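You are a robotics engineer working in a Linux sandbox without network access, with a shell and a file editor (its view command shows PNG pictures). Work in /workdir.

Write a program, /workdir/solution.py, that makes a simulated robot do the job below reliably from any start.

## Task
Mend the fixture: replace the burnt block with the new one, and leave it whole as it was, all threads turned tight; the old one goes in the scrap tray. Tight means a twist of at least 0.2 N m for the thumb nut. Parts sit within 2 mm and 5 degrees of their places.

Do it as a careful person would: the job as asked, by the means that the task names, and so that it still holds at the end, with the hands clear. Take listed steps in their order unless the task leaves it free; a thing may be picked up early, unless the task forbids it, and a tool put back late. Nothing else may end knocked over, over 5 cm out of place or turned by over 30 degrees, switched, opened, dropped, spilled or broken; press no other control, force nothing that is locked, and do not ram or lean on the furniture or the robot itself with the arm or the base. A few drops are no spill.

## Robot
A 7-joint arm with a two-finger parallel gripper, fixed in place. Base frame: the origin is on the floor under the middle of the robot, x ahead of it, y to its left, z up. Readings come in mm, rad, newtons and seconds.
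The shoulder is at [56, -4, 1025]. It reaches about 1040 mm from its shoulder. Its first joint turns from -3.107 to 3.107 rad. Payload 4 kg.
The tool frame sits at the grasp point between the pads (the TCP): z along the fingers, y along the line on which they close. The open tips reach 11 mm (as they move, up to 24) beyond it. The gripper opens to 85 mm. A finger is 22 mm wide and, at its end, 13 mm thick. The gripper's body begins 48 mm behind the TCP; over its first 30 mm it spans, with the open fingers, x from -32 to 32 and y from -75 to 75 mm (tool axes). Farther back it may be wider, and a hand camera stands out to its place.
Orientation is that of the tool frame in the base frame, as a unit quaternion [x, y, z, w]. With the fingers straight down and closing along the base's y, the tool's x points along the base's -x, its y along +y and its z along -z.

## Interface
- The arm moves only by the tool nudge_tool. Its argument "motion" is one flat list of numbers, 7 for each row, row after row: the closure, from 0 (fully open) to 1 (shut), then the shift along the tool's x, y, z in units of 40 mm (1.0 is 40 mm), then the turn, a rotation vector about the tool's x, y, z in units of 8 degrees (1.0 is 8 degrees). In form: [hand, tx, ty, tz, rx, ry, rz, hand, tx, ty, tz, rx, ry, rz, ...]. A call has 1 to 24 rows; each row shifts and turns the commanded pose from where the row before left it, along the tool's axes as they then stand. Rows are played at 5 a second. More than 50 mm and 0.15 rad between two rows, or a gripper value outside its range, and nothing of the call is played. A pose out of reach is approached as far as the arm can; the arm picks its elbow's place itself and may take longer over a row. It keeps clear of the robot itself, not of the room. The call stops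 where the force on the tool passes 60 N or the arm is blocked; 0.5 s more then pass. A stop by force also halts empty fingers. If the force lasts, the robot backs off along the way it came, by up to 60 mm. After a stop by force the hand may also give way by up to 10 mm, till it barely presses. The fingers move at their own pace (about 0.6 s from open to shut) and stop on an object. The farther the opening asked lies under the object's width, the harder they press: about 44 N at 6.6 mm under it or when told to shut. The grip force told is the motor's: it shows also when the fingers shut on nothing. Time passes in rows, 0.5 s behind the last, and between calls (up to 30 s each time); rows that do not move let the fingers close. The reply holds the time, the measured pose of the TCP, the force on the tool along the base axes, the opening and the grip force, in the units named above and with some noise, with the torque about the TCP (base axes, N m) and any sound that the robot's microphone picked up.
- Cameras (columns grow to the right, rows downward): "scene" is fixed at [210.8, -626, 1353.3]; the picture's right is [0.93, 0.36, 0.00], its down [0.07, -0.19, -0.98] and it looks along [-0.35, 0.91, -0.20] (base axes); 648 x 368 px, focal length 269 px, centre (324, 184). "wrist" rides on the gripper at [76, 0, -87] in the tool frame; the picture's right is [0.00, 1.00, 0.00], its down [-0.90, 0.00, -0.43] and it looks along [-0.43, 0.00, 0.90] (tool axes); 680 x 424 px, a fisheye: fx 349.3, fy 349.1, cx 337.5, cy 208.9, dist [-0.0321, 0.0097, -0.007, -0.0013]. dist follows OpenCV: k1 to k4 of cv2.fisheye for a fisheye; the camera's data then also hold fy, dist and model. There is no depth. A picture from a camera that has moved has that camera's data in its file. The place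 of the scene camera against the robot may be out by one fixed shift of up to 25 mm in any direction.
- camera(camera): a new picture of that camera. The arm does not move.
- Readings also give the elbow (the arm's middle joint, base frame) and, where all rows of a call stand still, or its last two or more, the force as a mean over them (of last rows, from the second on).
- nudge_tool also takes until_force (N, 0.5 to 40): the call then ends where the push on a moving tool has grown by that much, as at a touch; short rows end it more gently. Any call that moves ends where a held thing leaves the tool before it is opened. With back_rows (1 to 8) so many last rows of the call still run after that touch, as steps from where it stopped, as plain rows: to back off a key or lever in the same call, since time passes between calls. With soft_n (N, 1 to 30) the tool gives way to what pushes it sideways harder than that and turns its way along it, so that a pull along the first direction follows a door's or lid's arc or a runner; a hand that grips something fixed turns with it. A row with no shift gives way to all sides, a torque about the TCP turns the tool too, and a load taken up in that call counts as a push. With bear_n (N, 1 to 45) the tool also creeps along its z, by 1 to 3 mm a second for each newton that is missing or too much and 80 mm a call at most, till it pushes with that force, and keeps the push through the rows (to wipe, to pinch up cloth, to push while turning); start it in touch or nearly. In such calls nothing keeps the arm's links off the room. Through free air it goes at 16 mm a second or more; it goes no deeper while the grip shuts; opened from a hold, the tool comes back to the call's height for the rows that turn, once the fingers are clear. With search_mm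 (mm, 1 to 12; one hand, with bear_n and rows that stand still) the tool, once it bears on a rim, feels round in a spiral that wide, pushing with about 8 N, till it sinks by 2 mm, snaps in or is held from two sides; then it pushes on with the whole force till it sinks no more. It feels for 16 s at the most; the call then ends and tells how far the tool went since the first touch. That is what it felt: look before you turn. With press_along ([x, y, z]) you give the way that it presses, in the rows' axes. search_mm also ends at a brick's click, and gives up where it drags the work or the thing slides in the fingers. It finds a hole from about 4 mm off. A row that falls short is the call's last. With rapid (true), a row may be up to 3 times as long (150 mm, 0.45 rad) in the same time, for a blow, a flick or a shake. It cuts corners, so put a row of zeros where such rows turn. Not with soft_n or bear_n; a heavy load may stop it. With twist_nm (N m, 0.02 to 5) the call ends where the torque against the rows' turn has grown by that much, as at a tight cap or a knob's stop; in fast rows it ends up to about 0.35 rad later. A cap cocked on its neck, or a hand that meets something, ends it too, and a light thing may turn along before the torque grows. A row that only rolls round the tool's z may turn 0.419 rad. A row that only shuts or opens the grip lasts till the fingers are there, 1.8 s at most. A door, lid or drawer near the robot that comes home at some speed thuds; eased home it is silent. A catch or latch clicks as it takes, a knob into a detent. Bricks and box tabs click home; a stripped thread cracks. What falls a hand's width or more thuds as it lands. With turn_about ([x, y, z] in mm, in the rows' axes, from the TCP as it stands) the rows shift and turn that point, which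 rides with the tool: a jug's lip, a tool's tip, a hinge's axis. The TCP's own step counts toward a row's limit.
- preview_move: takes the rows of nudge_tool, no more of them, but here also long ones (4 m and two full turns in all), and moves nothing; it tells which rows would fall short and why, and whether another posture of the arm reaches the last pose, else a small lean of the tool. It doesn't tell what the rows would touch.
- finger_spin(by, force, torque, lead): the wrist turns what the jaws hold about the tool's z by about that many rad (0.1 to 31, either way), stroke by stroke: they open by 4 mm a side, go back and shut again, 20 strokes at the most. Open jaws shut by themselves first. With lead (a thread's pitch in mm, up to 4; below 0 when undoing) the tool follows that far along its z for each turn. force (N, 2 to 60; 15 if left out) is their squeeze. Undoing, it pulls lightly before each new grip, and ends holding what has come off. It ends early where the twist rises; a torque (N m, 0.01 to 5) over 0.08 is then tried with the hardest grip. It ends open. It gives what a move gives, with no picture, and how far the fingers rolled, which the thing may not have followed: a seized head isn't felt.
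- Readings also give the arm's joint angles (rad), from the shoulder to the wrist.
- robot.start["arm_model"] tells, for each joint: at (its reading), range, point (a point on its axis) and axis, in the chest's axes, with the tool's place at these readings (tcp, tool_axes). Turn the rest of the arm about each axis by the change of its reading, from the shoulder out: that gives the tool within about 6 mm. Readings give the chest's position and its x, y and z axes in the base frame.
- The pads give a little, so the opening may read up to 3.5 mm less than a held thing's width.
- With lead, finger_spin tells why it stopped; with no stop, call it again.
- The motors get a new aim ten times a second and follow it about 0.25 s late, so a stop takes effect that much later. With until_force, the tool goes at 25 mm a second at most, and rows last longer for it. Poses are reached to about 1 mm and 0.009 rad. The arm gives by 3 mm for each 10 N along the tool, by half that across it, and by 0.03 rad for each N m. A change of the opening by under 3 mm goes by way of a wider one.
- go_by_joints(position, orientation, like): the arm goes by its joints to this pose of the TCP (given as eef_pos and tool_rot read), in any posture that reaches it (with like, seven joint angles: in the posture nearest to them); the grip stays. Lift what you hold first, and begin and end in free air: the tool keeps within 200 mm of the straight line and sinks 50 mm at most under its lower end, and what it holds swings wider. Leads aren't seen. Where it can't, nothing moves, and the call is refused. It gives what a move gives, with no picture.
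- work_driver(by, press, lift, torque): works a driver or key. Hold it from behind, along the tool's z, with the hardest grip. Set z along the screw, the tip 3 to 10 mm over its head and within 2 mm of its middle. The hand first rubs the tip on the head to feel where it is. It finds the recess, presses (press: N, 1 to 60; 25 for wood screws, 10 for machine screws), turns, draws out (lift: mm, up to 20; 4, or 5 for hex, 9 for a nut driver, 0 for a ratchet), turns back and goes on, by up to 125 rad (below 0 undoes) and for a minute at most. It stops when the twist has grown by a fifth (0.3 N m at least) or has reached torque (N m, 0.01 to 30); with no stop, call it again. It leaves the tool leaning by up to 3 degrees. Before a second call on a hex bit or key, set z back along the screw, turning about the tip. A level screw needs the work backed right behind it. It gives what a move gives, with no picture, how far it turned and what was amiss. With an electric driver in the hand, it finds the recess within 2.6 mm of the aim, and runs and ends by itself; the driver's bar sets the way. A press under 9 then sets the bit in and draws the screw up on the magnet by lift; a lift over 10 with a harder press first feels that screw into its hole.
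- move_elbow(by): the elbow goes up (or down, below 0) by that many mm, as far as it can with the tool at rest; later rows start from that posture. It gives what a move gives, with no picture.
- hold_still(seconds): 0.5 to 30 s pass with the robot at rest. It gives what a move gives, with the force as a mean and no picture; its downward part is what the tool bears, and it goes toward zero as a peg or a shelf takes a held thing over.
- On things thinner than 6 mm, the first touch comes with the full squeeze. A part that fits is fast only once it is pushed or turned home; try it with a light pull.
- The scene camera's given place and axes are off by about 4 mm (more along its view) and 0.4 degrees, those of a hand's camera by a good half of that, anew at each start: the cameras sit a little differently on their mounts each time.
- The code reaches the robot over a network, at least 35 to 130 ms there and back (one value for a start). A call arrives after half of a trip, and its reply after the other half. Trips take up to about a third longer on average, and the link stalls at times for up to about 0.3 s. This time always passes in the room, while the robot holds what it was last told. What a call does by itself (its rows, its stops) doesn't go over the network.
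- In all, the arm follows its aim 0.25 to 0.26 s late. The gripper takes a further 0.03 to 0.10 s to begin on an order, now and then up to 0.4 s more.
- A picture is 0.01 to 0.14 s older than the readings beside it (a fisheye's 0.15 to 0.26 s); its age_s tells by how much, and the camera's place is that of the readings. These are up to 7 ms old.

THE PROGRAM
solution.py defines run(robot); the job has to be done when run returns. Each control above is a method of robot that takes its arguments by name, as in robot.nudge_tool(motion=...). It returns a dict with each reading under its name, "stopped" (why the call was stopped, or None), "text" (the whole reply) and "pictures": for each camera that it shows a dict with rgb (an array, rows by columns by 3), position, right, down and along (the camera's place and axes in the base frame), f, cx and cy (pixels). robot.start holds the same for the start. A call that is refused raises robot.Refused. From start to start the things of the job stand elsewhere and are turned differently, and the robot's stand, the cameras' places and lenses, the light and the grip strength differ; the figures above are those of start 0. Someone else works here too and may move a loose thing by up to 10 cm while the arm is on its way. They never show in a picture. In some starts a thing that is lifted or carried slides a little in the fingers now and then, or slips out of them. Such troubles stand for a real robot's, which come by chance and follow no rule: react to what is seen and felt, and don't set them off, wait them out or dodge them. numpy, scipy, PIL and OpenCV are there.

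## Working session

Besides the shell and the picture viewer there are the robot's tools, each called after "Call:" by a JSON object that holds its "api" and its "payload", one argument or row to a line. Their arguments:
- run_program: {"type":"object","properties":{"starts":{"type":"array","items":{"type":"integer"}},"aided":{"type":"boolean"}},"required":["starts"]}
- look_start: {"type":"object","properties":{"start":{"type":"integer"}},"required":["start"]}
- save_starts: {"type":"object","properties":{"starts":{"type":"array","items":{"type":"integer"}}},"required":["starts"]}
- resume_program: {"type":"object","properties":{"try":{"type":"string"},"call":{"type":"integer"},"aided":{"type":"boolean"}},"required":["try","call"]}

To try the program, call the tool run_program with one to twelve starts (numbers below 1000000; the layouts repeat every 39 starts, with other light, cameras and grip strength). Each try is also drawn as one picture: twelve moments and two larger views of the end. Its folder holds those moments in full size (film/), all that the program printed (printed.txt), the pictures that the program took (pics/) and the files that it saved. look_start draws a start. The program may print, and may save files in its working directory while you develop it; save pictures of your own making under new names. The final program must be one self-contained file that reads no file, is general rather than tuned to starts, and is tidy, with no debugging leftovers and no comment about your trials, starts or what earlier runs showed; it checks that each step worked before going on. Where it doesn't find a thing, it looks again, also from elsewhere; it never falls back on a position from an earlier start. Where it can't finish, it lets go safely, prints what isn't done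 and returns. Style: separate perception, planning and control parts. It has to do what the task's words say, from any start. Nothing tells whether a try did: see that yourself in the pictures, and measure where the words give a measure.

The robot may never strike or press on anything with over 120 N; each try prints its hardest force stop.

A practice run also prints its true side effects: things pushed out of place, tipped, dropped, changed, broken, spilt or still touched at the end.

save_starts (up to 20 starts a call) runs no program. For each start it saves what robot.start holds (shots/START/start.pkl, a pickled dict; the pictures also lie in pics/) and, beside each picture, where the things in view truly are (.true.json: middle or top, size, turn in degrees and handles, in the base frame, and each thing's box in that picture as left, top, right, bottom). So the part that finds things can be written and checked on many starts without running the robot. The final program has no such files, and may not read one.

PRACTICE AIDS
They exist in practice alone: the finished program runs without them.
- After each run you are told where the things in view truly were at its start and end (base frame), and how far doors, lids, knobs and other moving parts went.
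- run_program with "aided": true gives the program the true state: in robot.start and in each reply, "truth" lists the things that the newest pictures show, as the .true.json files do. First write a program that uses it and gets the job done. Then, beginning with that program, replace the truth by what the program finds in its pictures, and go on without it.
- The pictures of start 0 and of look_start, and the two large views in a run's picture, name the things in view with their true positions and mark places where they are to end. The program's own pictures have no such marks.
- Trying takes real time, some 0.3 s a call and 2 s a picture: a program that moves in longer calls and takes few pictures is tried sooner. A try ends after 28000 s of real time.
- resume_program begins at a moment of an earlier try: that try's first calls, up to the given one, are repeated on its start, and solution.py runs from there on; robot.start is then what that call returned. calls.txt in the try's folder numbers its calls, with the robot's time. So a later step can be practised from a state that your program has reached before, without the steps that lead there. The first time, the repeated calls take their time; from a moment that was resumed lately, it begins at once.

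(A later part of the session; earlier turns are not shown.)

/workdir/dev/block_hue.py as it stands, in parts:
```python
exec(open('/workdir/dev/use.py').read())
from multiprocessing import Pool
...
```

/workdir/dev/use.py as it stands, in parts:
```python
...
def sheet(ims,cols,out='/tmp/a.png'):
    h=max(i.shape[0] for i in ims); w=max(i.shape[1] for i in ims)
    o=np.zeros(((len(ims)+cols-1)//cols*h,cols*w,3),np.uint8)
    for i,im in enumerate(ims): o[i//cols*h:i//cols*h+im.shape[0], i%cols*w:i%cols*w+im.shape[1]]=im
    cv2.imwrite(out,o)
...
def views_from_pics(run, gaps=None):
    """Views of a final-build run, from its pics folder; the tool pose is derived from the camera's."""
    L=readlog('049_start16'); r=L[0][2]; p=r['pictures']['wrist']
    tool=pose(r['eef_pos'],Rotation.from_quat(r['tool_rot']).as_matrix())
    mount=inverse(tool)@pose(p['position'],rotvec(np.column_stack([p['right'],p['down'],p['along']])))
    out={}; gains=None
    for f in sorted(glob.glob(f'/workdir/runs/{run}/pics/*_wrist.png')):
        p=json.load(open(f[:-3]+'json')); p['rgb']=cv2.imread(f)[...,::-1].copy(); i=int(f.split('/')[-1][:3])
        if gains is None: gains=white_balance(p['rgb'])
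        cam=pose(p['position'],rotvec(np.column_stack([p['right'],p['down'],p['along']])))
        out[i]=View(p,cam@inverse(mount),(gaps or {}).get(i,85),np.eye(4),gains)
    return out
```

View /tmp/060_start113451.png

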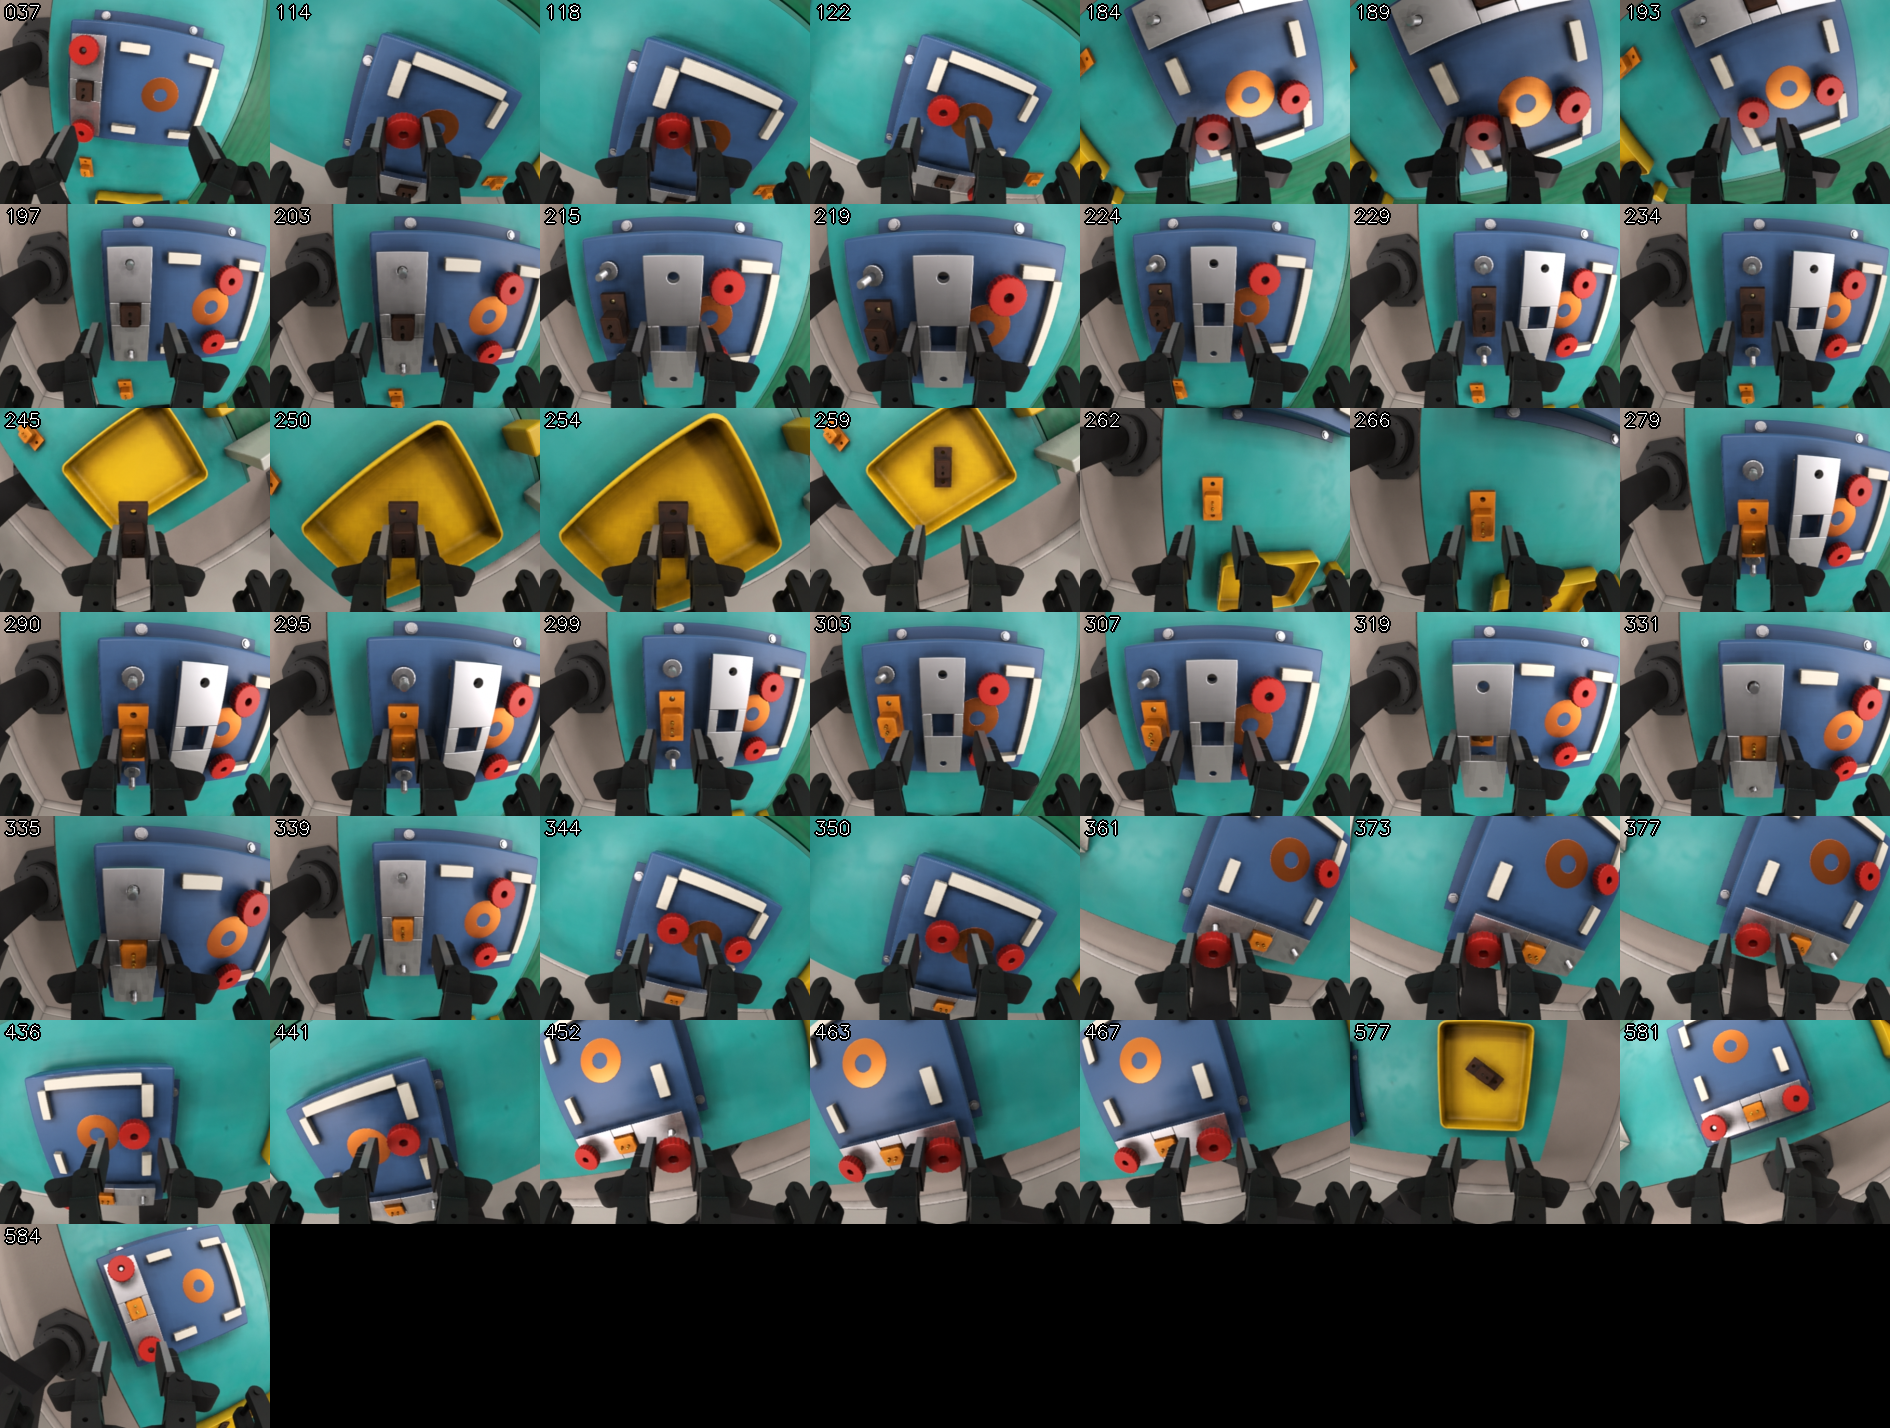

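```bash
cd /workdir && python3 - <<'E'
exec(open('/workdir/dev/use.py').read())
ims=[]
for run,a in (('060_start283919',15),('060_start34351',15),('060_start80216',26)):
    fs=sorted(glob.glob(f'runs/{run}/pics/*_wrist.png'))
    for f in fs[a:a+8]:
        im=cv2.resize(cv2.imread(f),None,fx=0.66,fy=0.66,interpolation=cv2.INTER_AREA); cv2.putText(im,run[9:]+' '+f.split('/')[-1][:3],(4,16),0,0.55,(255,255,255),2); ims.append(im)
sheet(ims,4)
E
```

```text
(no output)
```

View /tmp/a.png

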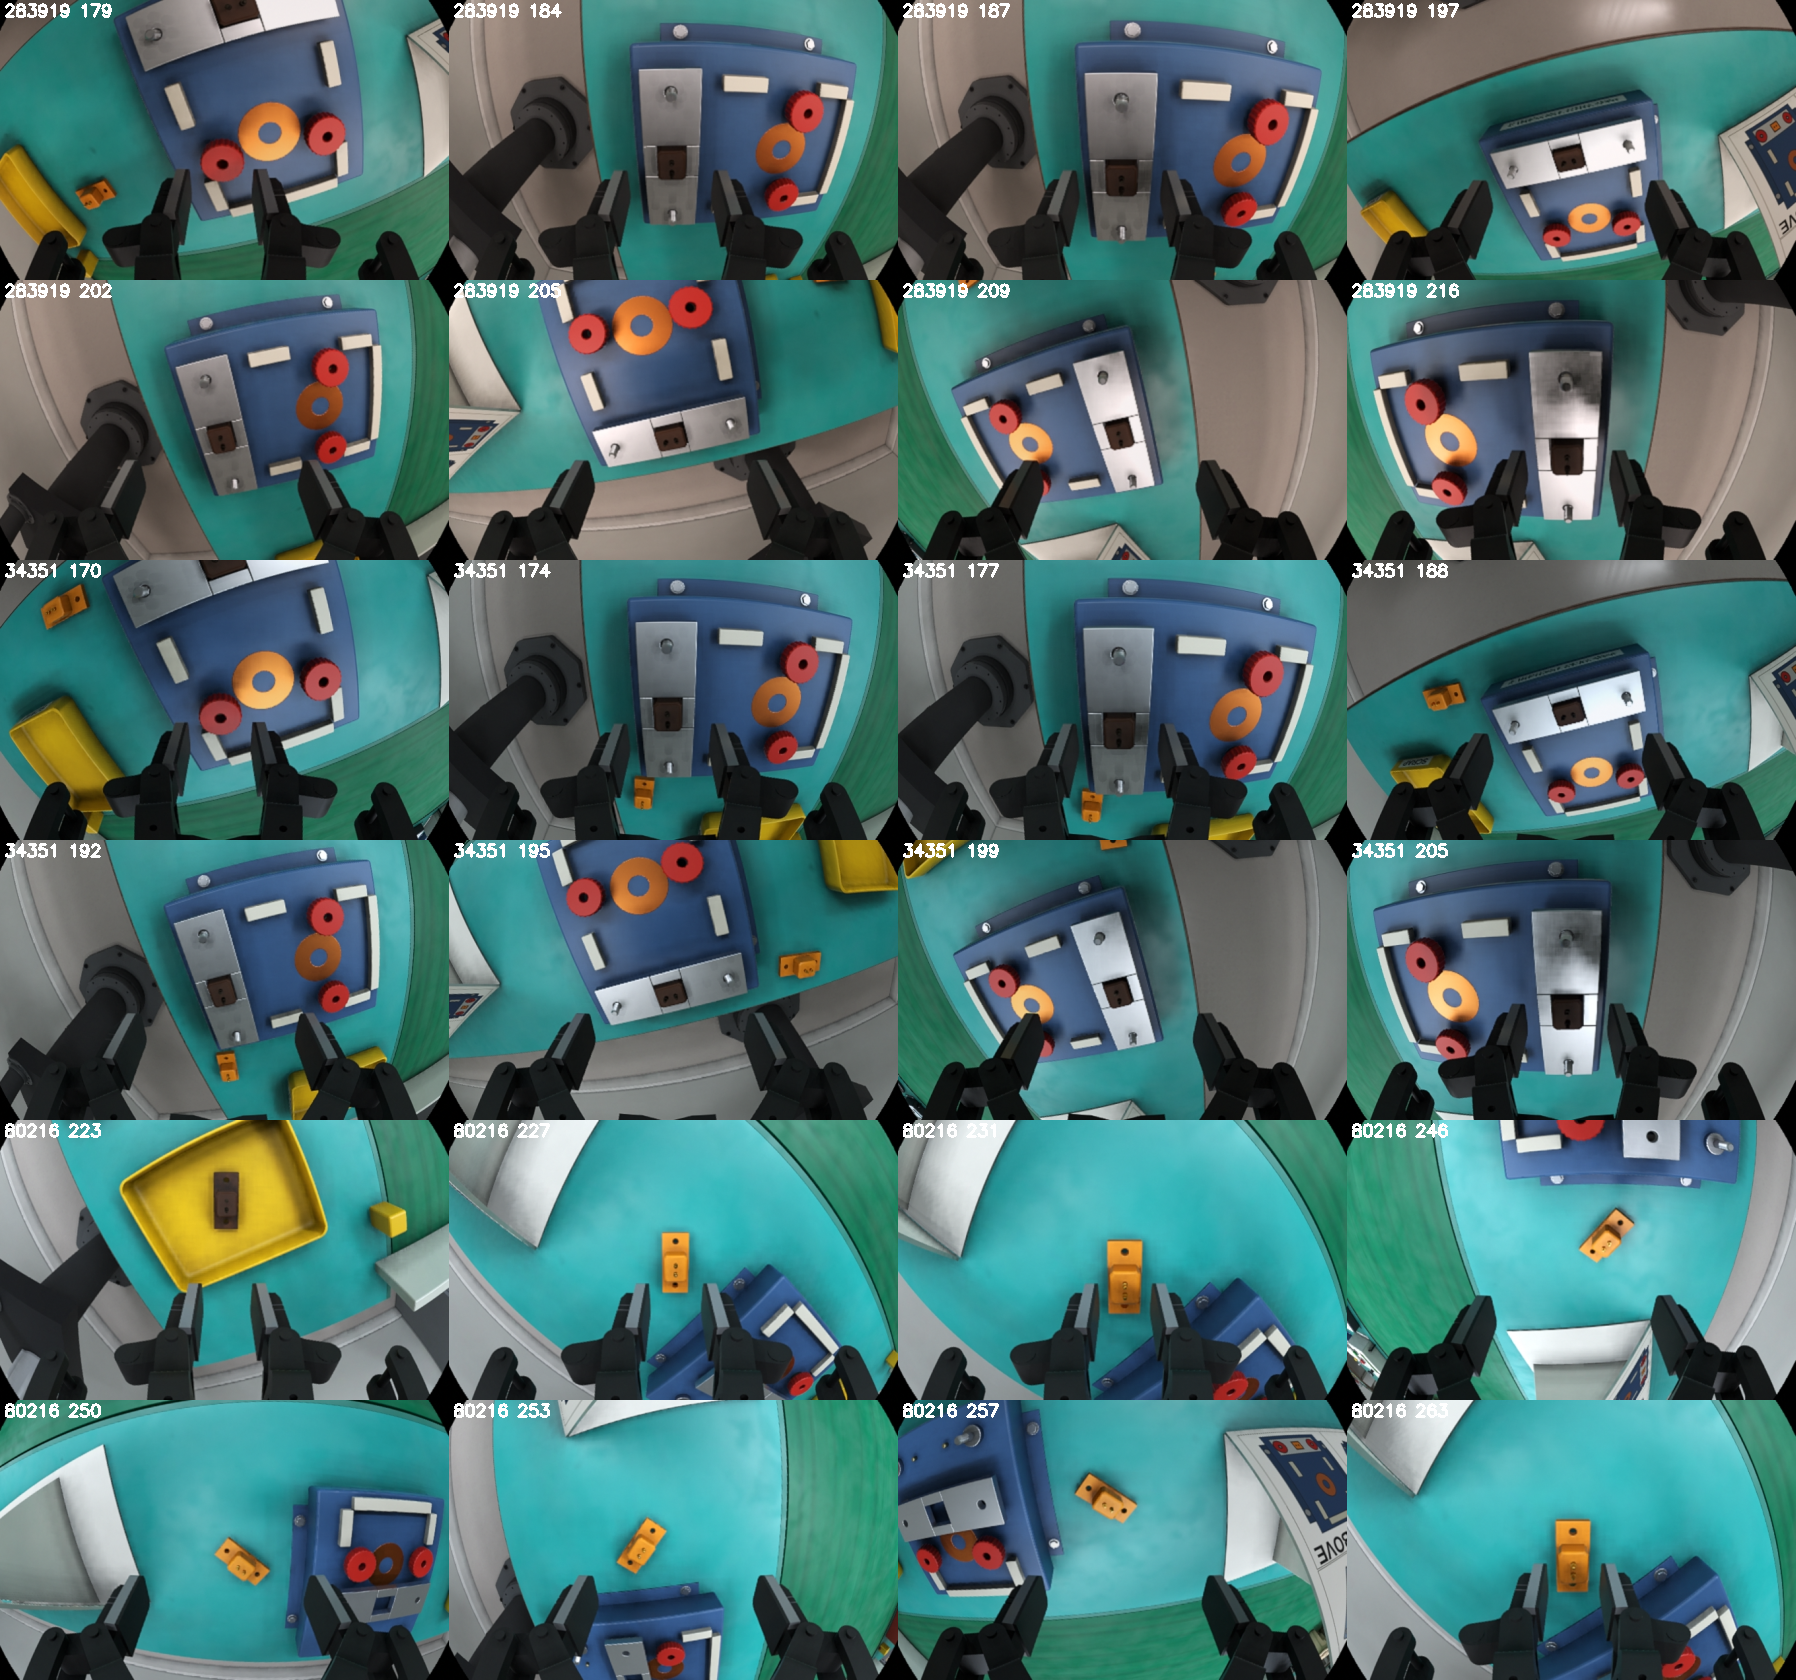

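```bash
cd /workdir && python3 - <<'E'
for r,a in (('060_start283919',15),('060_start34351',15),('060_start80216',26),('060_start894265',15)):
    L=[l.split() for l in open(f'/workdir/runs/{r}/calls.txt')]
    t=[float(l[1]) for l in L]; d=[t[0]]+[b-a for a,b in zip(t,t[1:])]
    s=''
    for l,x in zip(L,d):
        n=l[3]
        s+= f'C{l[0]}|' if n=='camera' else 'h ' if n=='hold_still' else f'J{x:.1f} ' if n=='go_by_joints' else f'{x:.1f} '
    print(r); print('\n'.join(s.split('|')[a:a+9])); print()
E
grep -h MISHAP runs/04[1-9]_*/notes.txt runs/05[23]_*/notes.txt | cut -d' ' -f3-9 | sed 's/ t:.*//' | sort | uniq -c | sort -rn
```

```text
060_start283919
2.5 h h C151
0.9 h C154
1.6 1.0 1.7 0.9 h 0.9 1.0 1.7 h C164
1.9 h h C168
2.0 h C171
2.4 h h C175
5.2 0.9 1.0 1.0 h C181
1.7 0.9 1.0 0.9 1.0 1.8 0.7 1.2 0.7 h C192
1.6 1.8 h C196

060_start34351
2.6 h h C142
1.2 h C145
1.7 1.0 1.0 2.1 h 1.0 1.4 1.8 h C155
2.0 h h C159
2.2 h C162
2.4 h C165
5.1 1.0 1.0 1.0 h C171
1.7 1.0 1.0 1.8 0.8 1.2 0.8 h C180
1.7 1.8 h C184

060_start80216
3.5 h h C191
1.2 h C194
1.9 1.0 1.0 1.0 1.1 1.0 1.4 1.2 h 1.0 1.0 3.3 h h C209
2.7 h C212
2.5 h C215
2.6 h h C219
6.9 1.1 1.2 h C224
2.1 1.0 1.0 1.4 1.2 2.8 0.9 h C233
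1.4 1.0 1.0 2.6 h C239

060_start894265
2.4 h h C153
0.9 1.0 0.9 h C158
1.6 1.0 0.9 1.8 0.9 1.3 0.7 h C167
1.6 1.6 h h C172
1.0 1.1 h C176
1.2 h h C180
0.9 h C183
2.0 1.0 0.9 1.0 1.3 0.9 2.4 h h C193
1.0 1.2 h C197

     33 probe drop
     18 the part left the fingers
     13 the right thumb nut had to be
      6 the left thumb nut had to be
      6 the clamp plate had to be laid
      3 the burnt block had to be laid
      2 the new block is not between the
      1 the new block is no longer under
      1 the new block had to be laid
      1 the fingers met something beside the right
      1 the fingers met something beside the left
```

```bash
cd /workdir; md5sum solution.py dev/solution_final_060.py; wc -l solution.py src/*.py; ls; ls tries 2>/dev/null | tail -20
```

```text
67faca7b9e392514b226dc7b1ebff788  solution.py
67faca7b9e392514b226dc7b1ebff788  dev/solution_final_060.py
  1739 solution.py
    72 src/10_geometry.py
   193 src/20_models.py
   196 src/30_perception.py
   189 src/35_parts.py
   229 src/40_planning.py
   168 src/50_control.py
   721 src/60_job.py
  3507 total
build.py
dev
dump.py
mont.py
pics
runs
sh.py
shots
shp.py
solution.py
src
start0
vis.py
```

```bash
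cd /workdir; sed -n 1,520p solution.py
```

```text
"""Mend the fixture: swap its burnt block for the new one and screw the clamp plate down again.

Lengths are in mm, angles in rad, poses are 4 x 4 matrices in the robot's base frame.
The parts of this file: geometry, models of the parts, perception, planning, control, the job.
"""
from collections import namedtuple
from contextlib import suppress

import cv2
import numpy as np
from scipy.spatial import ConvexHull
from scipy.spatial.transform import Rotation

# ----------------------------------------------------------------------------------------------
# Geometry
# ----------------------------------------------------------------------------------------------

UP = np.array([0.0, 0.0, 1.0])
DEG = np.pi / 180


def pose(place=(0, 0, 0), turn=(0, 0, 0)):
    """A pose from a place and a rotation vector or matrix."""
    turn = np.asarray(turn, float)
    result = np.eye(4)
    result[:3, :3] = turn if turn.ndim == 2 else Rotation.from_rotvec(turn).as_matrix()
    result[:3, 3] = place
    return result


def level(x, y, z, yaw=0.0):
    return pose((x, y, z), (0, 0, yaw))


def inverse(frame):
    return pose(-frame[:3, :3].T @ frame[:3, 3], frame[:3, :3].T)


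def apply(frame, points):
    return np.asarray(points, float) @ frame[:3, :3].T + frame[:3, 3]


def shifted(frame, shift):
    return pose(frame[:3, 3] + shift, frame[:3, :3])


def rotvec(matrix):
    return Rotation.from_matrix(matrix[:3, :3]).as_rotvec()


def heading(vector):
    return np.arctan2(vector[1], vector[0])


def tilt(frame):
    """The angle between a frame's z axis and the vertical, upward."""
    return np.arccos(np.clip(frame[2, 2], -1, 1))


def wrap(angle, period=2 * np.pi):
    return (angle + period / 2) % period - period / 2


def unit(vectors):
    return vectors / np.maximum(np.linalg.norm(vectors, axis=-1, keepdims=True), 1e-9)


def apart(a, b):
    """The level distance between two poses."""
    return np.hypot(*(a[:2, 3] - b[:2, 3]))


# ----------------------------------------------------------------------------------------------
# Models of the parts
#
# A loose part's frame lies in the middle of its underside, x along its length. The fixture's
# frame lies on its deck between the two studs, x along the plate, y toward the copper ring.
# ----------------------------------------------------------------------------------------------

STUD_X, STUD_TOP, PIN_TOP = 46.0, 26.0, 5.0
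PLATE_Z, NUT_Z, GUIDE_TOP = 5.9, 13.8, 7.0
DECK = (-75.0, 75.0, -22.0, 150.0)
DECK_HEIGHT = 35.0
RING = (0.0, 84.0, 0.8)
WINDOW_X, WINDOW_Y = 11.6, 9.7
PITCH, THREAD_LENGTH = 1.0, 6.5
TRAY_FLOOR, TRAY_RIM = 4.0, 30.0
FINGER_REACH, FINGER_WIDTH, FINGER_THICKNESS = 23.5, 22.0, 13.0


def circle(centre, radius, count):
    """Points and tangents along a level circle."""
    angles = (np.arange(count) + 0.5) * 2 * np.pi / count
    spokes = np.column_stack([np.cos(angles), np.sin(angles), np.zeros(count)])
    return np.array(centre) + radius * spokes, np.cross(UP, spokes)


def line(start, end, spacing):
    """Points and tangents along a straight edge, without its corners."""
    start, way = np.array(start, float), np.subtract(end, start)
    count = max(2, int(np.linalg.norm(way) / spacing))
    return start + np.linspace(0, 1, count + 2)[1:-1, None] * way, np.tile(unit(way), (count, 1))


def rectangle(x0, x1, y0, y1, z, spacing):
    corners = [(x0, y0, z), (x1, y0, z), (x1, y1, z), (x0, y1, z)]
    return [line(corners[i - 1], corners[i], spacing) for i in range(4)]


def rim(radius, z, side):
    """A circle round the z axis that is an edge only on its near (1) or its far (-1) side."""
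    points, tangents = circle((0, 0, z), radius, 48)
    return points, tangents, side * np.cross(tangents, UP)


def box(x0, x1, y0, y1, z0, z1):
    """A convex solid as outward normals and their offsets."""
    return np.vstack([np.eye(3), -np.eye(3)]), np.array([x1, y1, z1, -x0, -y0, -z0], float)


def drum(radius, z0, z1, x=0.0):
    spokes = circle((0, 0, 0), 1.0, 16)[0]
    return np.vstack([spokes, UP, -UP]), np.r_[radius + x * spokes[:, 0], z1, -z0]


class Shape:
    """The edges by which a rigid thing is seen and the convex solids with which it hides."""

    def __init__(self, edges, solids):
        self.points = np.vstack([edge[0] for edge in edges] or [np.zeros((0, 3))])
        self.tangents = np.vstack([edge[1] for edge in edges] or [np.zeros((0, 3))])
        self.facing = np.vstack([edge[2] if len(edge) > 2 else 0 * edge[0] for edge in edges] or [np.zeros((0, 3))])
        self.solids = solids

    def distances(self, points):
        """About how far each point is from the solids; below 0 inside."""
        return np.min([(points @ normals.T - offsets).max(1) for normals, offsets in self.solids], axis=0)

    def hides(self, eye, points):
        """Which points cannot be seen from the eye; all in the shape's own frame."""
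        hidden = np.zeros(len(points), bool)
        for normals, offsets in self.solids:
            rate = (eye - points) @ normals.T + 1e-9
            crossing = (offsets - 0.3 - points @ normals.T) / rate
            hidden |= np.where(rate < 0, crossing, 0).max(1) < np.where(rate > 0, crossing, 1).min(1)
        return hidden

    def skin(self):
        """Points about 1 mm apart on the outside of a part's solids, and their normals."""
        grid = np.mgrid[-60:61, -18:19, 0:27].reshape(3, -1).T
        depth, outward = np.full(len(grid), np.inf), np.zeros(grid.shape)
        for normals, offsets in self.solids:
            heights = grid @ normals.T - offsets
            nearer = heights.max(1) < depth
            depth[nearer], outward[nearer] = heights.max(1)[nearer], normals[heights.argmax(1)[nearer]]
        outer = np.abs(depth + 0.4) < 0.5
        return (grid - depth[:, None] * outward)[outer], outward[outer]


def fixture_shape():
    """The fixture as it is met, with the plate and the nuts on."""
    edges = [circle(RING, 21.8, 40), circle(RING, 8.0, 20)]
    solids = [box(-60, 60, -18, 18, 0, NUT_Z - 0.3), box(-11, 11, -9, 9, 0, 23)]
    for side in (-1, 1):
        edges.append(circle((side * STUD_X, 0, NUT_Z + 16.8), 3.45, 16))
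        edges.append(line((-32, side * 17.9, NUT_Z - 0.1), (32, side * 17.9, NUT_Z - 0.1), 3))
        solids.append(drum(13.5, NUT_Z + 7, NUT_Z + 16.6, side * STUD_X))
        for y in (32.15, 105.15):
            edges += rectangle(side * 45.1, side * 54.85, y, y + 29.7, GUIDE_TOP, 3)
    return Shape(edges, solids)


def bare_fixture_shape():
    """The deck with its foot, guides, studs, collars and pins."""
    solids = [box(*DECK, -DECK_HEIGHT, 0), box(-91, 91, -5, 133, -DECK_HEIGHT, 4 - DECK_HEIGHT),
              box(-45, 45, 135, 145, 0, GUIDE_TOP)]
    for side in (-1, 1):
        solids += [box(side * 50 - 5, side * 50 + 5, y, y + 30, 0, GUIDE_TOP) for y in (32, 105)]
        solids += [drum(3, 0, STUD_TOP, side * STUD_X), drum(8, 0, PLATE_Z - 0.3, side * STUD_X),
                   drum(1.8, 0, PIN_TOP, side * 19)]
    return Shape([], solids)


def nut_shape():
    edges = [circle((0, 0, 16.9), 3.65, 32), rim(13.4, 16.9, 1), rim(13.85, 16.3, -1), rim(13.8, 8.2, 1),
             circle((0, 0, 0), 3.4, 16), circle((0, 0, 0), 7.5, 24)]
    return Shape(edges, [drum(13.2, 8.2, 16.3), drum(7.5, 0, 8.7)])


def plate_shape():
    edges = rectangle(-59.9, 59.9, -17.9, 17.9, 7.8, 3) + rectangle(-59.9, 59.9, -17.9, 17.9, 0.1, 3)
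    edges += rectangle(-WINDOW_X, WINDOW_X, -WINDOW_Y, WINDOW_Y, 7.8, 2)
    edges += [circle((side * STUD_X, 0, 7.8), 3.7, 20) for side in (-1, 1)]
    return Shape(edges, [box(-60, 60, -18, 18, 0, 7.8)])


def turned_over(plate):
    """The pose in which the plate fills the same room with its other face up."""
    return plate @ pose((0, 0, PLATE.top), (np.pi, 0, 0))


def block_shape():
    edges = rectangle(-26, 26, -11, 11, 6, 2) + rectangle(-26, 26, -11, 11, 0, 2)
    for side in (-1, 1):
        edges += [circle((side * 19, 0, z), 2.45, 14) for z in (0, 6)]
        edges.append(line((side * 10.9, -7, 6), (side * 10.9, 7, 6), 2))
        points, tangents = line((side * 10.95, -7, 19), (side * 10.95, 7, 19), 2)
        edges.append((points, tangents, np.tile((-side, 0, 0), (len(points), 1))))
    prongs = [drum(1.5, 19, 26, side * 4.5) for side in (-1, 1)]
    return Shape(edges, [box(-26, 26, -11, 11, 0, 6), box(-11, 11, -9, 9, 5, 19.2), *prongs])


def tray_shape():
    walls = [box(x - 2, x + 2, -75, 75, 0, TRAY_RIM) for x in (-58, 58)]
    return Shape([], walls + [box(-60, 60, y - 2, y + 2, 0, TRAY_RIM) for y in (-73, 73)])


def hand_shape(gap):
    """The fingers with their links and the gripper's body, in the tool frame."""
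    inner = gap / 2
    tip = FINGER_REACH - 12 * (gap / 85) ** 3
    solids = [box(-34, 34, -75, 75, -90, -46)]
    for y0, y1, x, z in ((inner - 1.5, inner + 15, 12.5, tip + 1), (inner + 3, inner + 45, 21, tip - 26)):
        solids += [box(-x, x, y0, y1, -50, z), box(-x, x, -y1, -y0, -50, z)]
    return Shape([], solids)


class Kind:
    """How a kind of part looks and how it is gripped.

    outline: length and width as seen from above, at the height 'seen_at'; top: its height;
    colour: ranges of hue in degrees, saturation and value; symmetry: the turn about z after
    which it is the same; widths: what the fingers span across and along it; tips: how far over
    its underside the fingertips end; settles: the slope at which it may be let go.
    """

    def __init__(self, shape, outline, seen_at, top, colour, symmetry, widths=(), tips=0.0, settles=0.0):
        self.shape, self.outline, self.seen_at, self.top = shape, outline, seen_at, top
        self.colour, self.symmetry, self.widths, self.tips = colour, symmetry, widths, tips
        self.settles = settles
        self.skin, self.normals = shape.skin()


RED = ((-25, 13), (0.40, 1), (0.15, 1))
ORANGE = ((14, 40), (0.50, 1), (0.20, 1))
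ORANGE_IN_GLARE = ((14, 50), (0.50, 1), (0.20, 1))
YELLOW = ((32, 70), (0.50, 1), (0.05, 1))
LEMON = ((39, 70), (0.50, 1), (0.05, 1))
COPPER = ((0, 70), (0.10, 1), (0.10, 1))
BROWN = ((-40, 45), (0.10, 0.75), (0.03, 0.45))
BLUE = ((203, 245), (0.22, 1), (0.12, 1))
TEAL = ((130, 203), (0.15, 1), (0.10, 1))
GREY = ((-60, 300), (0, 0.24), (0.22, 1))

FIXTURE, BARE_FIXTURE = fixture_shape(), bare_fixture_shape()
GROUND = Shape([], [box(*DECK, -DECK_HEIGHT, 0), box(-2000, 2000, -2000, 2000, -500, -DECK_HEIGHT)])
NUT = Kind(nut_shape(), (25, 25), 13, 17, RED, 0, (27,), 3.5, 12 * DEG)
PLATE = Kind(plate_shape(), (120, 36), 8, 8, GREY, np.pi, (36,), -6.0, 8 * DEG)
RAIL = Kind(Shape([], [box(-WINDOW_X, WINDOW_X, WINDOW_Y, 18, 0, 7.8)]), (23, 8), 8, 8, GREY, np.pi, settles=8 * DEG)
BESIDE_RAIL = Shape([], [box(x0, x1, -18, y1, 0, 7.8) for x0, x1, y1 in
                         ((-60, -WINDOW_X, 18), (WINDOW_X, 60, 18), (-60, 60, -WINDOW_Y))])
NEW_BLOCK = Kind(block_shape(), (52, 22), 6, 26, ORANGE, np.pi, (18, 22), 7.5, 25 * DEG)
OLD_BLOCK = Kind(block_shape(), (52, 22), 6, 26, BROWN, np.pi, (18, 22), 7.5, np.pi)
TRAY = Kind(tray_shape(), (120, 150), TRAY_RIM, TRAY_RIM, YELLOW, np.pi)

# ----------------------------------------------------------------------------------------------
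# Perception
# ----------------------------------------------------------------------------------------------

MOUNT_DOUBT = np.array([3.0, 3.0, 4.0, 0.005, 0.005, 0.005])
EDGE_CONTRAST, EDGE_CONTRAST_RANGE = 0.07, (3.3, 7.0)
WARM_GREY = np.array([1.0, 0.955, 0.895])


def white_balance(rgb):
    """Gains for red, green and blue that undo the colour cast, judged by the room's warm grey floor and walls."""
    pixels = rgb[::4, ::4].reshape(-1, 3)
    tints = np.log(pixels[(pixels.max(1) > 30) & (pixels.max(1) < 245)] / WARM_GREY + 1)
    tints -= tints.mean(1, keepdims=True)
    cast = np.zeros(3)
    for _ in range(4):
        cast = np.median(tints[np.argsort(np.linalg.norm(tints - cast, axis=1))[:len(tints) // 2]], axis=0)
    return np.exp(cast.max() - cast).astype(np.float32)


class View:
    """One picture of the fisheye hand camera, with the places of the camera and the tool.

    faintest: for each pixel the least contrast that counts as an edge; it is lower in the shade.
    """

    def __init__(self, picture, tool, gap, mount_error, gains):
        self.rgb = picture["rgb"].astype(np.float32)
        balanced = np.minimum(self.rgb * gains / 255, 1)
        self.hsv = cv2.cvtColor(cv2.GaussianBlur(balanced, (0, 0), 0.7), cv2.COLOR_RGB2HSV)
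        self.faintest = np.clip(EDGE_CONTRAST * cv2.GaussianBlur(self.rgb.max(2), (0, 0), 2.0), *EDGE_CONTRAST_RANGE)
        axes = np.column_stack([picture["right"], picture["down"], picture["along"]])
        self.stated = pose(picture["position"], rotvec(axes))
        self.camera = self.stated @ mount_error
        self.focal = np.array([picture["f"], picture["fy"]])
        self.centre = np.array([picture["cx"], picture["cy"]])
        self.lens = np.r_[np.asarray(picture["dist"])[::-1], 1.0]
        self.tool, self.hand = tool, hand_shape(gap)

    def pixels(self, local):
        """Pixels of points given in the camera's frame."""
        radius = np.hypot(local[..., 0], local[..., 1])
        angle = np.minimum(np.arctan2(radius, local[..., 2]), 1.3)
        scale = angle * np.polyval(self.lens, angle ** 2) / np.maximum(radius, 1e-9)
        return local[..., :2] * scale[..., None] * self.focal + self.centre

    def project(self, points):
        return self.pixels(apply(inverse(self.camera), points))

    def ray(self, pixels):
        offset = (np.asarray(pixels) - self.centre) / self.focal
        angle = bent = np.minimum(np.linalg.norm(offset, axis=-1, keepdims=True), 1.2)
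        for _ in range(8):
            angle = bent / np.polyval(self.lens, angle ** 2)
        return np.concatenate([unit(offset) * np.sin(angle), np.cos(angle)], axis=-1) @ self.camera[:3, :3].T

    def inside(self, pixels):
        size = np.array(self.rgb.shape[1::-1])
        in_lens = np.linalg.norm((pixels - self.centre) / self.focal, axis=-1) < 0.97
        return in_lens & np.all((pixels > 4) & (pixels < size - 5), axis=-1)

    def sees(self, points, things=()):
        """Which points are in the picture and behind neither the hand nor one of the things."""
        seen = self.inside(self.project(points))
        for shape, place in [(self.hand, self.tool), *things]:
            local = inverse(place)
            seen &= ~shape.hides(apply(local, self.camera[:3, 3]), apply(local, points))
        return seen

    def mask(self, colour):
        (hue0, hue1), (sat0, sat1), (val0, val1) = colour
        hue, sat, val = cv2.split(self.hsv)
        hit = (hue - hue0) % 360 <= hue1 - hue0
        hit &= (sat >= sat0) & (sat <= sat1) & (val >= val0) & (val <= val1 + 0.01)
        return hit.astype(np.float32)

    def share(self, colour, points, things=()):
        """The share of the points in sight that show the colour; 0 if hardly any is in sight."""
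        seen = self.sees(points, things)
        if seen.mean() < 0.2:
            return 0.0
        return float(sample(self.mask(colour), self.project(points[seen])[None]).mean())


def sample(image, pixels, smooth=cv2.INTER_LINEAR):
    return cv2.remap(image, pixels.astype(np.float32), None, smooth)


def edges_in_sight(view, shape, place, others):
    eye = apply(inverse(place), view.camera[:3, 3])
    facing = ((eye - shape.points) * shape.facing).sum(1) >= 0
    return facing & view.sees(apply(place, shape.points), [(shape, place), *others])


def edge_normals(view, in_camera, points, tangents):
    pixels = view.pixels(apply(in_camera, points))
    along = unit(view.pixels(apply(in_camera, points + 0.1 * tangents)) - pixels)
    return pixels, along[:, ::-1] * [1, -1]


def nearest_edges(view, pixels, normals, reach):
    """For each pixel, the offset along its normal to the clearest edge near it, and its contrast."""
    steps = np.arange(-reach - 1.5, reach + 1.6, 0.5)
    lines = pixels[:, None] + steps[:, None] * normals[:, None]
    beside = 0.7 * normals[:, None, ::-1] * [1, -1]
    profile = sum(sample(view.rgb, lines + k * beside, cv2.INTER_CUBIC) for k in (-1, 0, 1)) / 3
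    slope = np.linalg.norm(profile[:, 2:] - profile[:, :-2], axis=2)
    before, here, after, steps = slope[:, :-2], slope[:, 1:-1], slope[:, 2:], steps[2:-2]
    peaks = np.where((here >= before) & (here >= after), here, 0)
    best = np.arange(len(pixels)), (peaks * np.exp(-(steps / reach) ** 2)).argmax(1)
    bend = np.minimum(before[best] - 2 * here[best] + after[best], -1e-6)
    return steps[best[1]] + np.clip(0.25 * (before[best] - after[best]) / bend, -0.5, 0.5), peaks[best]


def match_edges(view, shape, in_camera, reach, others):
    """The shape's edge points in sight, where the picture shows them, and how clearly."""
    seen = edges_in_sight(view, shape, view.camera @ in_camera, others)
    if not seen.any():
        return np.zeros((0, 3)), np.zeros((0, 2)), np.zeros((0, 2)), np.zeros(0)
    pixels, normals = edge_normals(view, in_camera, shape.points[seen], shape.tangents[seen])
    offsets, contrast = nearest_edges(view, pixels, normals, reach)
    found = pixels + offsets[:, None] * normals
    faintest = np.maximum(sample(view.faintest, found[None])[0], EDGE_CONTRAST_RANGE[0])
    return shape.points[seen], found, normals, np.clip(contrast / faintest - 1, 0, 1)


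def fit_edges(views, shape, in_camera, doubt, reaches, others=()):
    """Least squares over unknowns x, expected 0 +- doubt, that lay a shape's edges on the views'.

    in_camera(x, view) is the shape's pose in that camera. Returns x and the share of the edge
    points in sight that ended on an edge of the picture.
    """
    def misses(x):
        return np.concatenate([((view.pixels(apply(in_camera(x, view), points)) - found) * normals).sum(1)
                               for view, (points, found, normals, _) in zip(views, matches)])

    x = np.zeros(len(doubt))
    for reach in reaches:
        matches = [match_edges(view, shape, in_camera(x, view), reach, others) for view in views]
        clear = np.concatenate([match[3] for match in matches])
        if len(clear) < 20:
            return x, 0.0
        miss = misses(x)
        slopes = np.column_stack([(misses(x + 1e-3 * step) - miss) / 1e-3 for step in np.diag(doubt)])
        for _ in range(4):
            weighted = slopes.T * (clear / (1 + (miss / (0.25 * reach)) ** 2))
            step = -np.linalg.solve(weighted @ slopes + np.eye(len(x)), weighted @ miss + x / doubt)
            x, miss = x + step * doubt, miss + slopes @ step
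    return x, float(np.mean(clear * (np.abs(miss) < 1.0)))


def nudged(place, x):
    """A pose shifted by x[:3] and turned by x[3:] about its origin, along the outer frame's axes."""
    return pose(place[:3, 3] + x[:3], pose(turn=x[3:])[:3, :3] @ place[:3, :3])


def fit_pose(views, shape, guess, doubt, others=(), reaches=(5, 3, 2, 2)):
    """The pose near the guess that suits the views best, and the share of edges that agree."""
    x, support = fit_edges(views, shape, lambda x, view: inverse(view.camera) @ nudged(guess, x),
                           np.array(doubt, float), reaches, others)
    return nudged(guess, x), support


def find_fixture(view):
    """Poses at which the view shows two red nuts, the copper ring or blue deck, and the edges; best first."""
    count, _, stats, centres = cv2.connectedComponentsWithStats(view.mask(RED).astype(np.uint8))
    largest = sorted(range(1, count), key=lambda i: -stats[i, cv2.CC_STAT_AREA])[:12]
    rays = [view.ray(centres[i]) for i in largest if stats[i, cv2.CC_STAT_AREA] > 40]
    drops = [ray / -ray[2] for ray in rays if ray[2] < -0.3]
    ring, deck = circle(RING, 15, 16)[0], circle(RING, 34, 16)[0]
    found = []
    for left in drops:
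        for right in drops:
            depth = 2 * STUD_X / max(np.linalg.norm(right - left), 1e-6)
            if not 80 < depth < 900:
                continue
            middle = view.camera[:3, 3] + depth * (left + right) / 2 - (NUT_Z + 12) * UP
            guess = level(*middle, heading(right - left))
            if max(view.share(COPPER, apply(guess, ring)), view.share(BLUE, apply(guess, deck))) > 0.5:
                found.append(fit_pose([view], FIXTURE, guess, (8, 8, 20, 1e-4, 1e-4, 0.1), (), (6, 4, 3, 2, 2)))
    return [place for place, support in sorted(found, key=lambda f: -f[1]) if support > 0.5]


def calibrate(views, guess):
    """The fixture's pose and the error of the camera's stated place, from views all round it."""
    def fixture(x):
        return nudged(guess, np.r_[x[:3], 0, 0, x[3]])

    def in_camera(x, view):
        return inverse(view.stated @ pose(x[4:7], x[7:])) @ fixture(x)

    doubt = np.r_[10, 10, 10, 0.05, MOUNT_DOUBT]
    x, support = fit_edges(views, FIXTURE, in_camera, doubt, (14, 12, 9, 7, 5, 3, 2, 2))
    return fixture(x), pose(x[4:7], x[7:]), support


def outline_kernel(outline, yaw, scale):
    """A filter that rewards colour inside a turned rectangle and punishes it in a band round it."""
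    half, band = np.array(outline) / 2, 9.0
    reach = int(np.linalg.norm(half + band) / scale) + 1
    x, y = np.meshgrid(*[np.arange(-reach, reach + 1) * scale] * 2)
    beyond = np.maximum(np.abs(x * np.cos(yaw) + y * np.sin(yaw)) - half[0],
                        np.abs(y * np.cos(yaw) - x * np.sin(yaw)) - half[1])
    inner, outer = beyond < 0, (beyond > 3) & (beyond < band)
    return (inner / inner.sum() - 0.7 * outer / outer.sum()).astype(np.float32)


def colour_patches(views, masks, kind, floor, middle, radius):
    """Level poses on the floor, near the middle, where the views' masks have a patch of the kind's outline."""
    scale = 3.0 if kind is TRAY else 1.5
    steps = np.arange(-radius, radius + 1, scale)
    x, y = np.meshgrid(middle[0] + steps, middle[1] + steps)
    top_view = np.zeros(x.shape, np.float32)
    for view, mask in zip(views, masks):
        pixels = view.project(np.dstack([x, y, np.full_like(x, floor + kind.seen_at)]))
        top_view += sample(mask, pixels) * view.inside(pixels) / len(views)
    yaws = np.arange(0, max(kind.symmetry, 0.01), 7.5 * DEG)
    scores = np.array([cv2.filter2D(top_view, -1, outline_kernel(kind.outline, yaw, scale),
                                    borderType=cv2.BORDER_CONSTANT) for yaw in yaws])
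    best, found = scores.max(0), []
    while best.max() > 0.35 and len(found) < 4:
        at = np.unravel_index(best.argmax(), best.shape)
        found.append(level(x[at], y[at], floor, yaws[scores[:, at[0], at[1]].argmax()]))
        best[np.hypot(x - x[at], y - y[at]) < 0.8 * min(kind.outline)] = 0
    return found


def find_tray(view, floor, middle, radius, things):
    """The tray's pose: a yellow patch of its size that is yellow all along the inside of its rim."""
    inner = np.vstack([edge[0] for edge in rectangle(-48, 48, -62, 62, TRAY_RIM, 8)])
    patches = colour_patches([view], [view.mask(YELLOW)], TRAY, floor, middle, radius)
    return next((patch for patch in patches if view.share(YELLOW, apply(patch, inner), things) > 0.85), None)


def filled_area(view, tray):
    """How many square mm of the tray's floor a dark thing covers."""
    points = np.array([(x, y, TRAY_FLOOR + 8) for x in range(-50, 51, 2) for y in range(-64, 65, 2)])
    points = apply(tray, points)
    return 4 * view.sees(points).sum() * (1 - view.share(YELLOW, points))


def fit_resting(views, kind, guess, others=()):
    """The best pose near a guess that keeps its height and slope, and its edge support."""
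    doubt = (4, 4, 0.3, 0.003, 0.003, 0.1 if kind.symmetry else 1e-4)
    starts = [(0, 0), (2.5, 0), (-2.5, 0), (0, 2.5), (0, -2.5)]
    fits = [fit_pose(views, kind.shape, shifted(guess, (x, y, 0)), doubt, others) for x, y in starts]
    return max(fits, key=lambda fit: fit[1])


def ground_points(view, height):
    """Where the ray of every fourth pixel meets a level plane, as rows by columns by 3."""
    rows, columns = view.rgb.shape[:2]
    rays, eye = view.ray(np.dstack(np.meshgrid(np.arange(2, columns, 4), np.arange(2, rows, 4)))), view.camera[:3, 3]
    return eye + rays * (height - eye[2]) / np.minimum(rays[..., 2:], -0.1)
```

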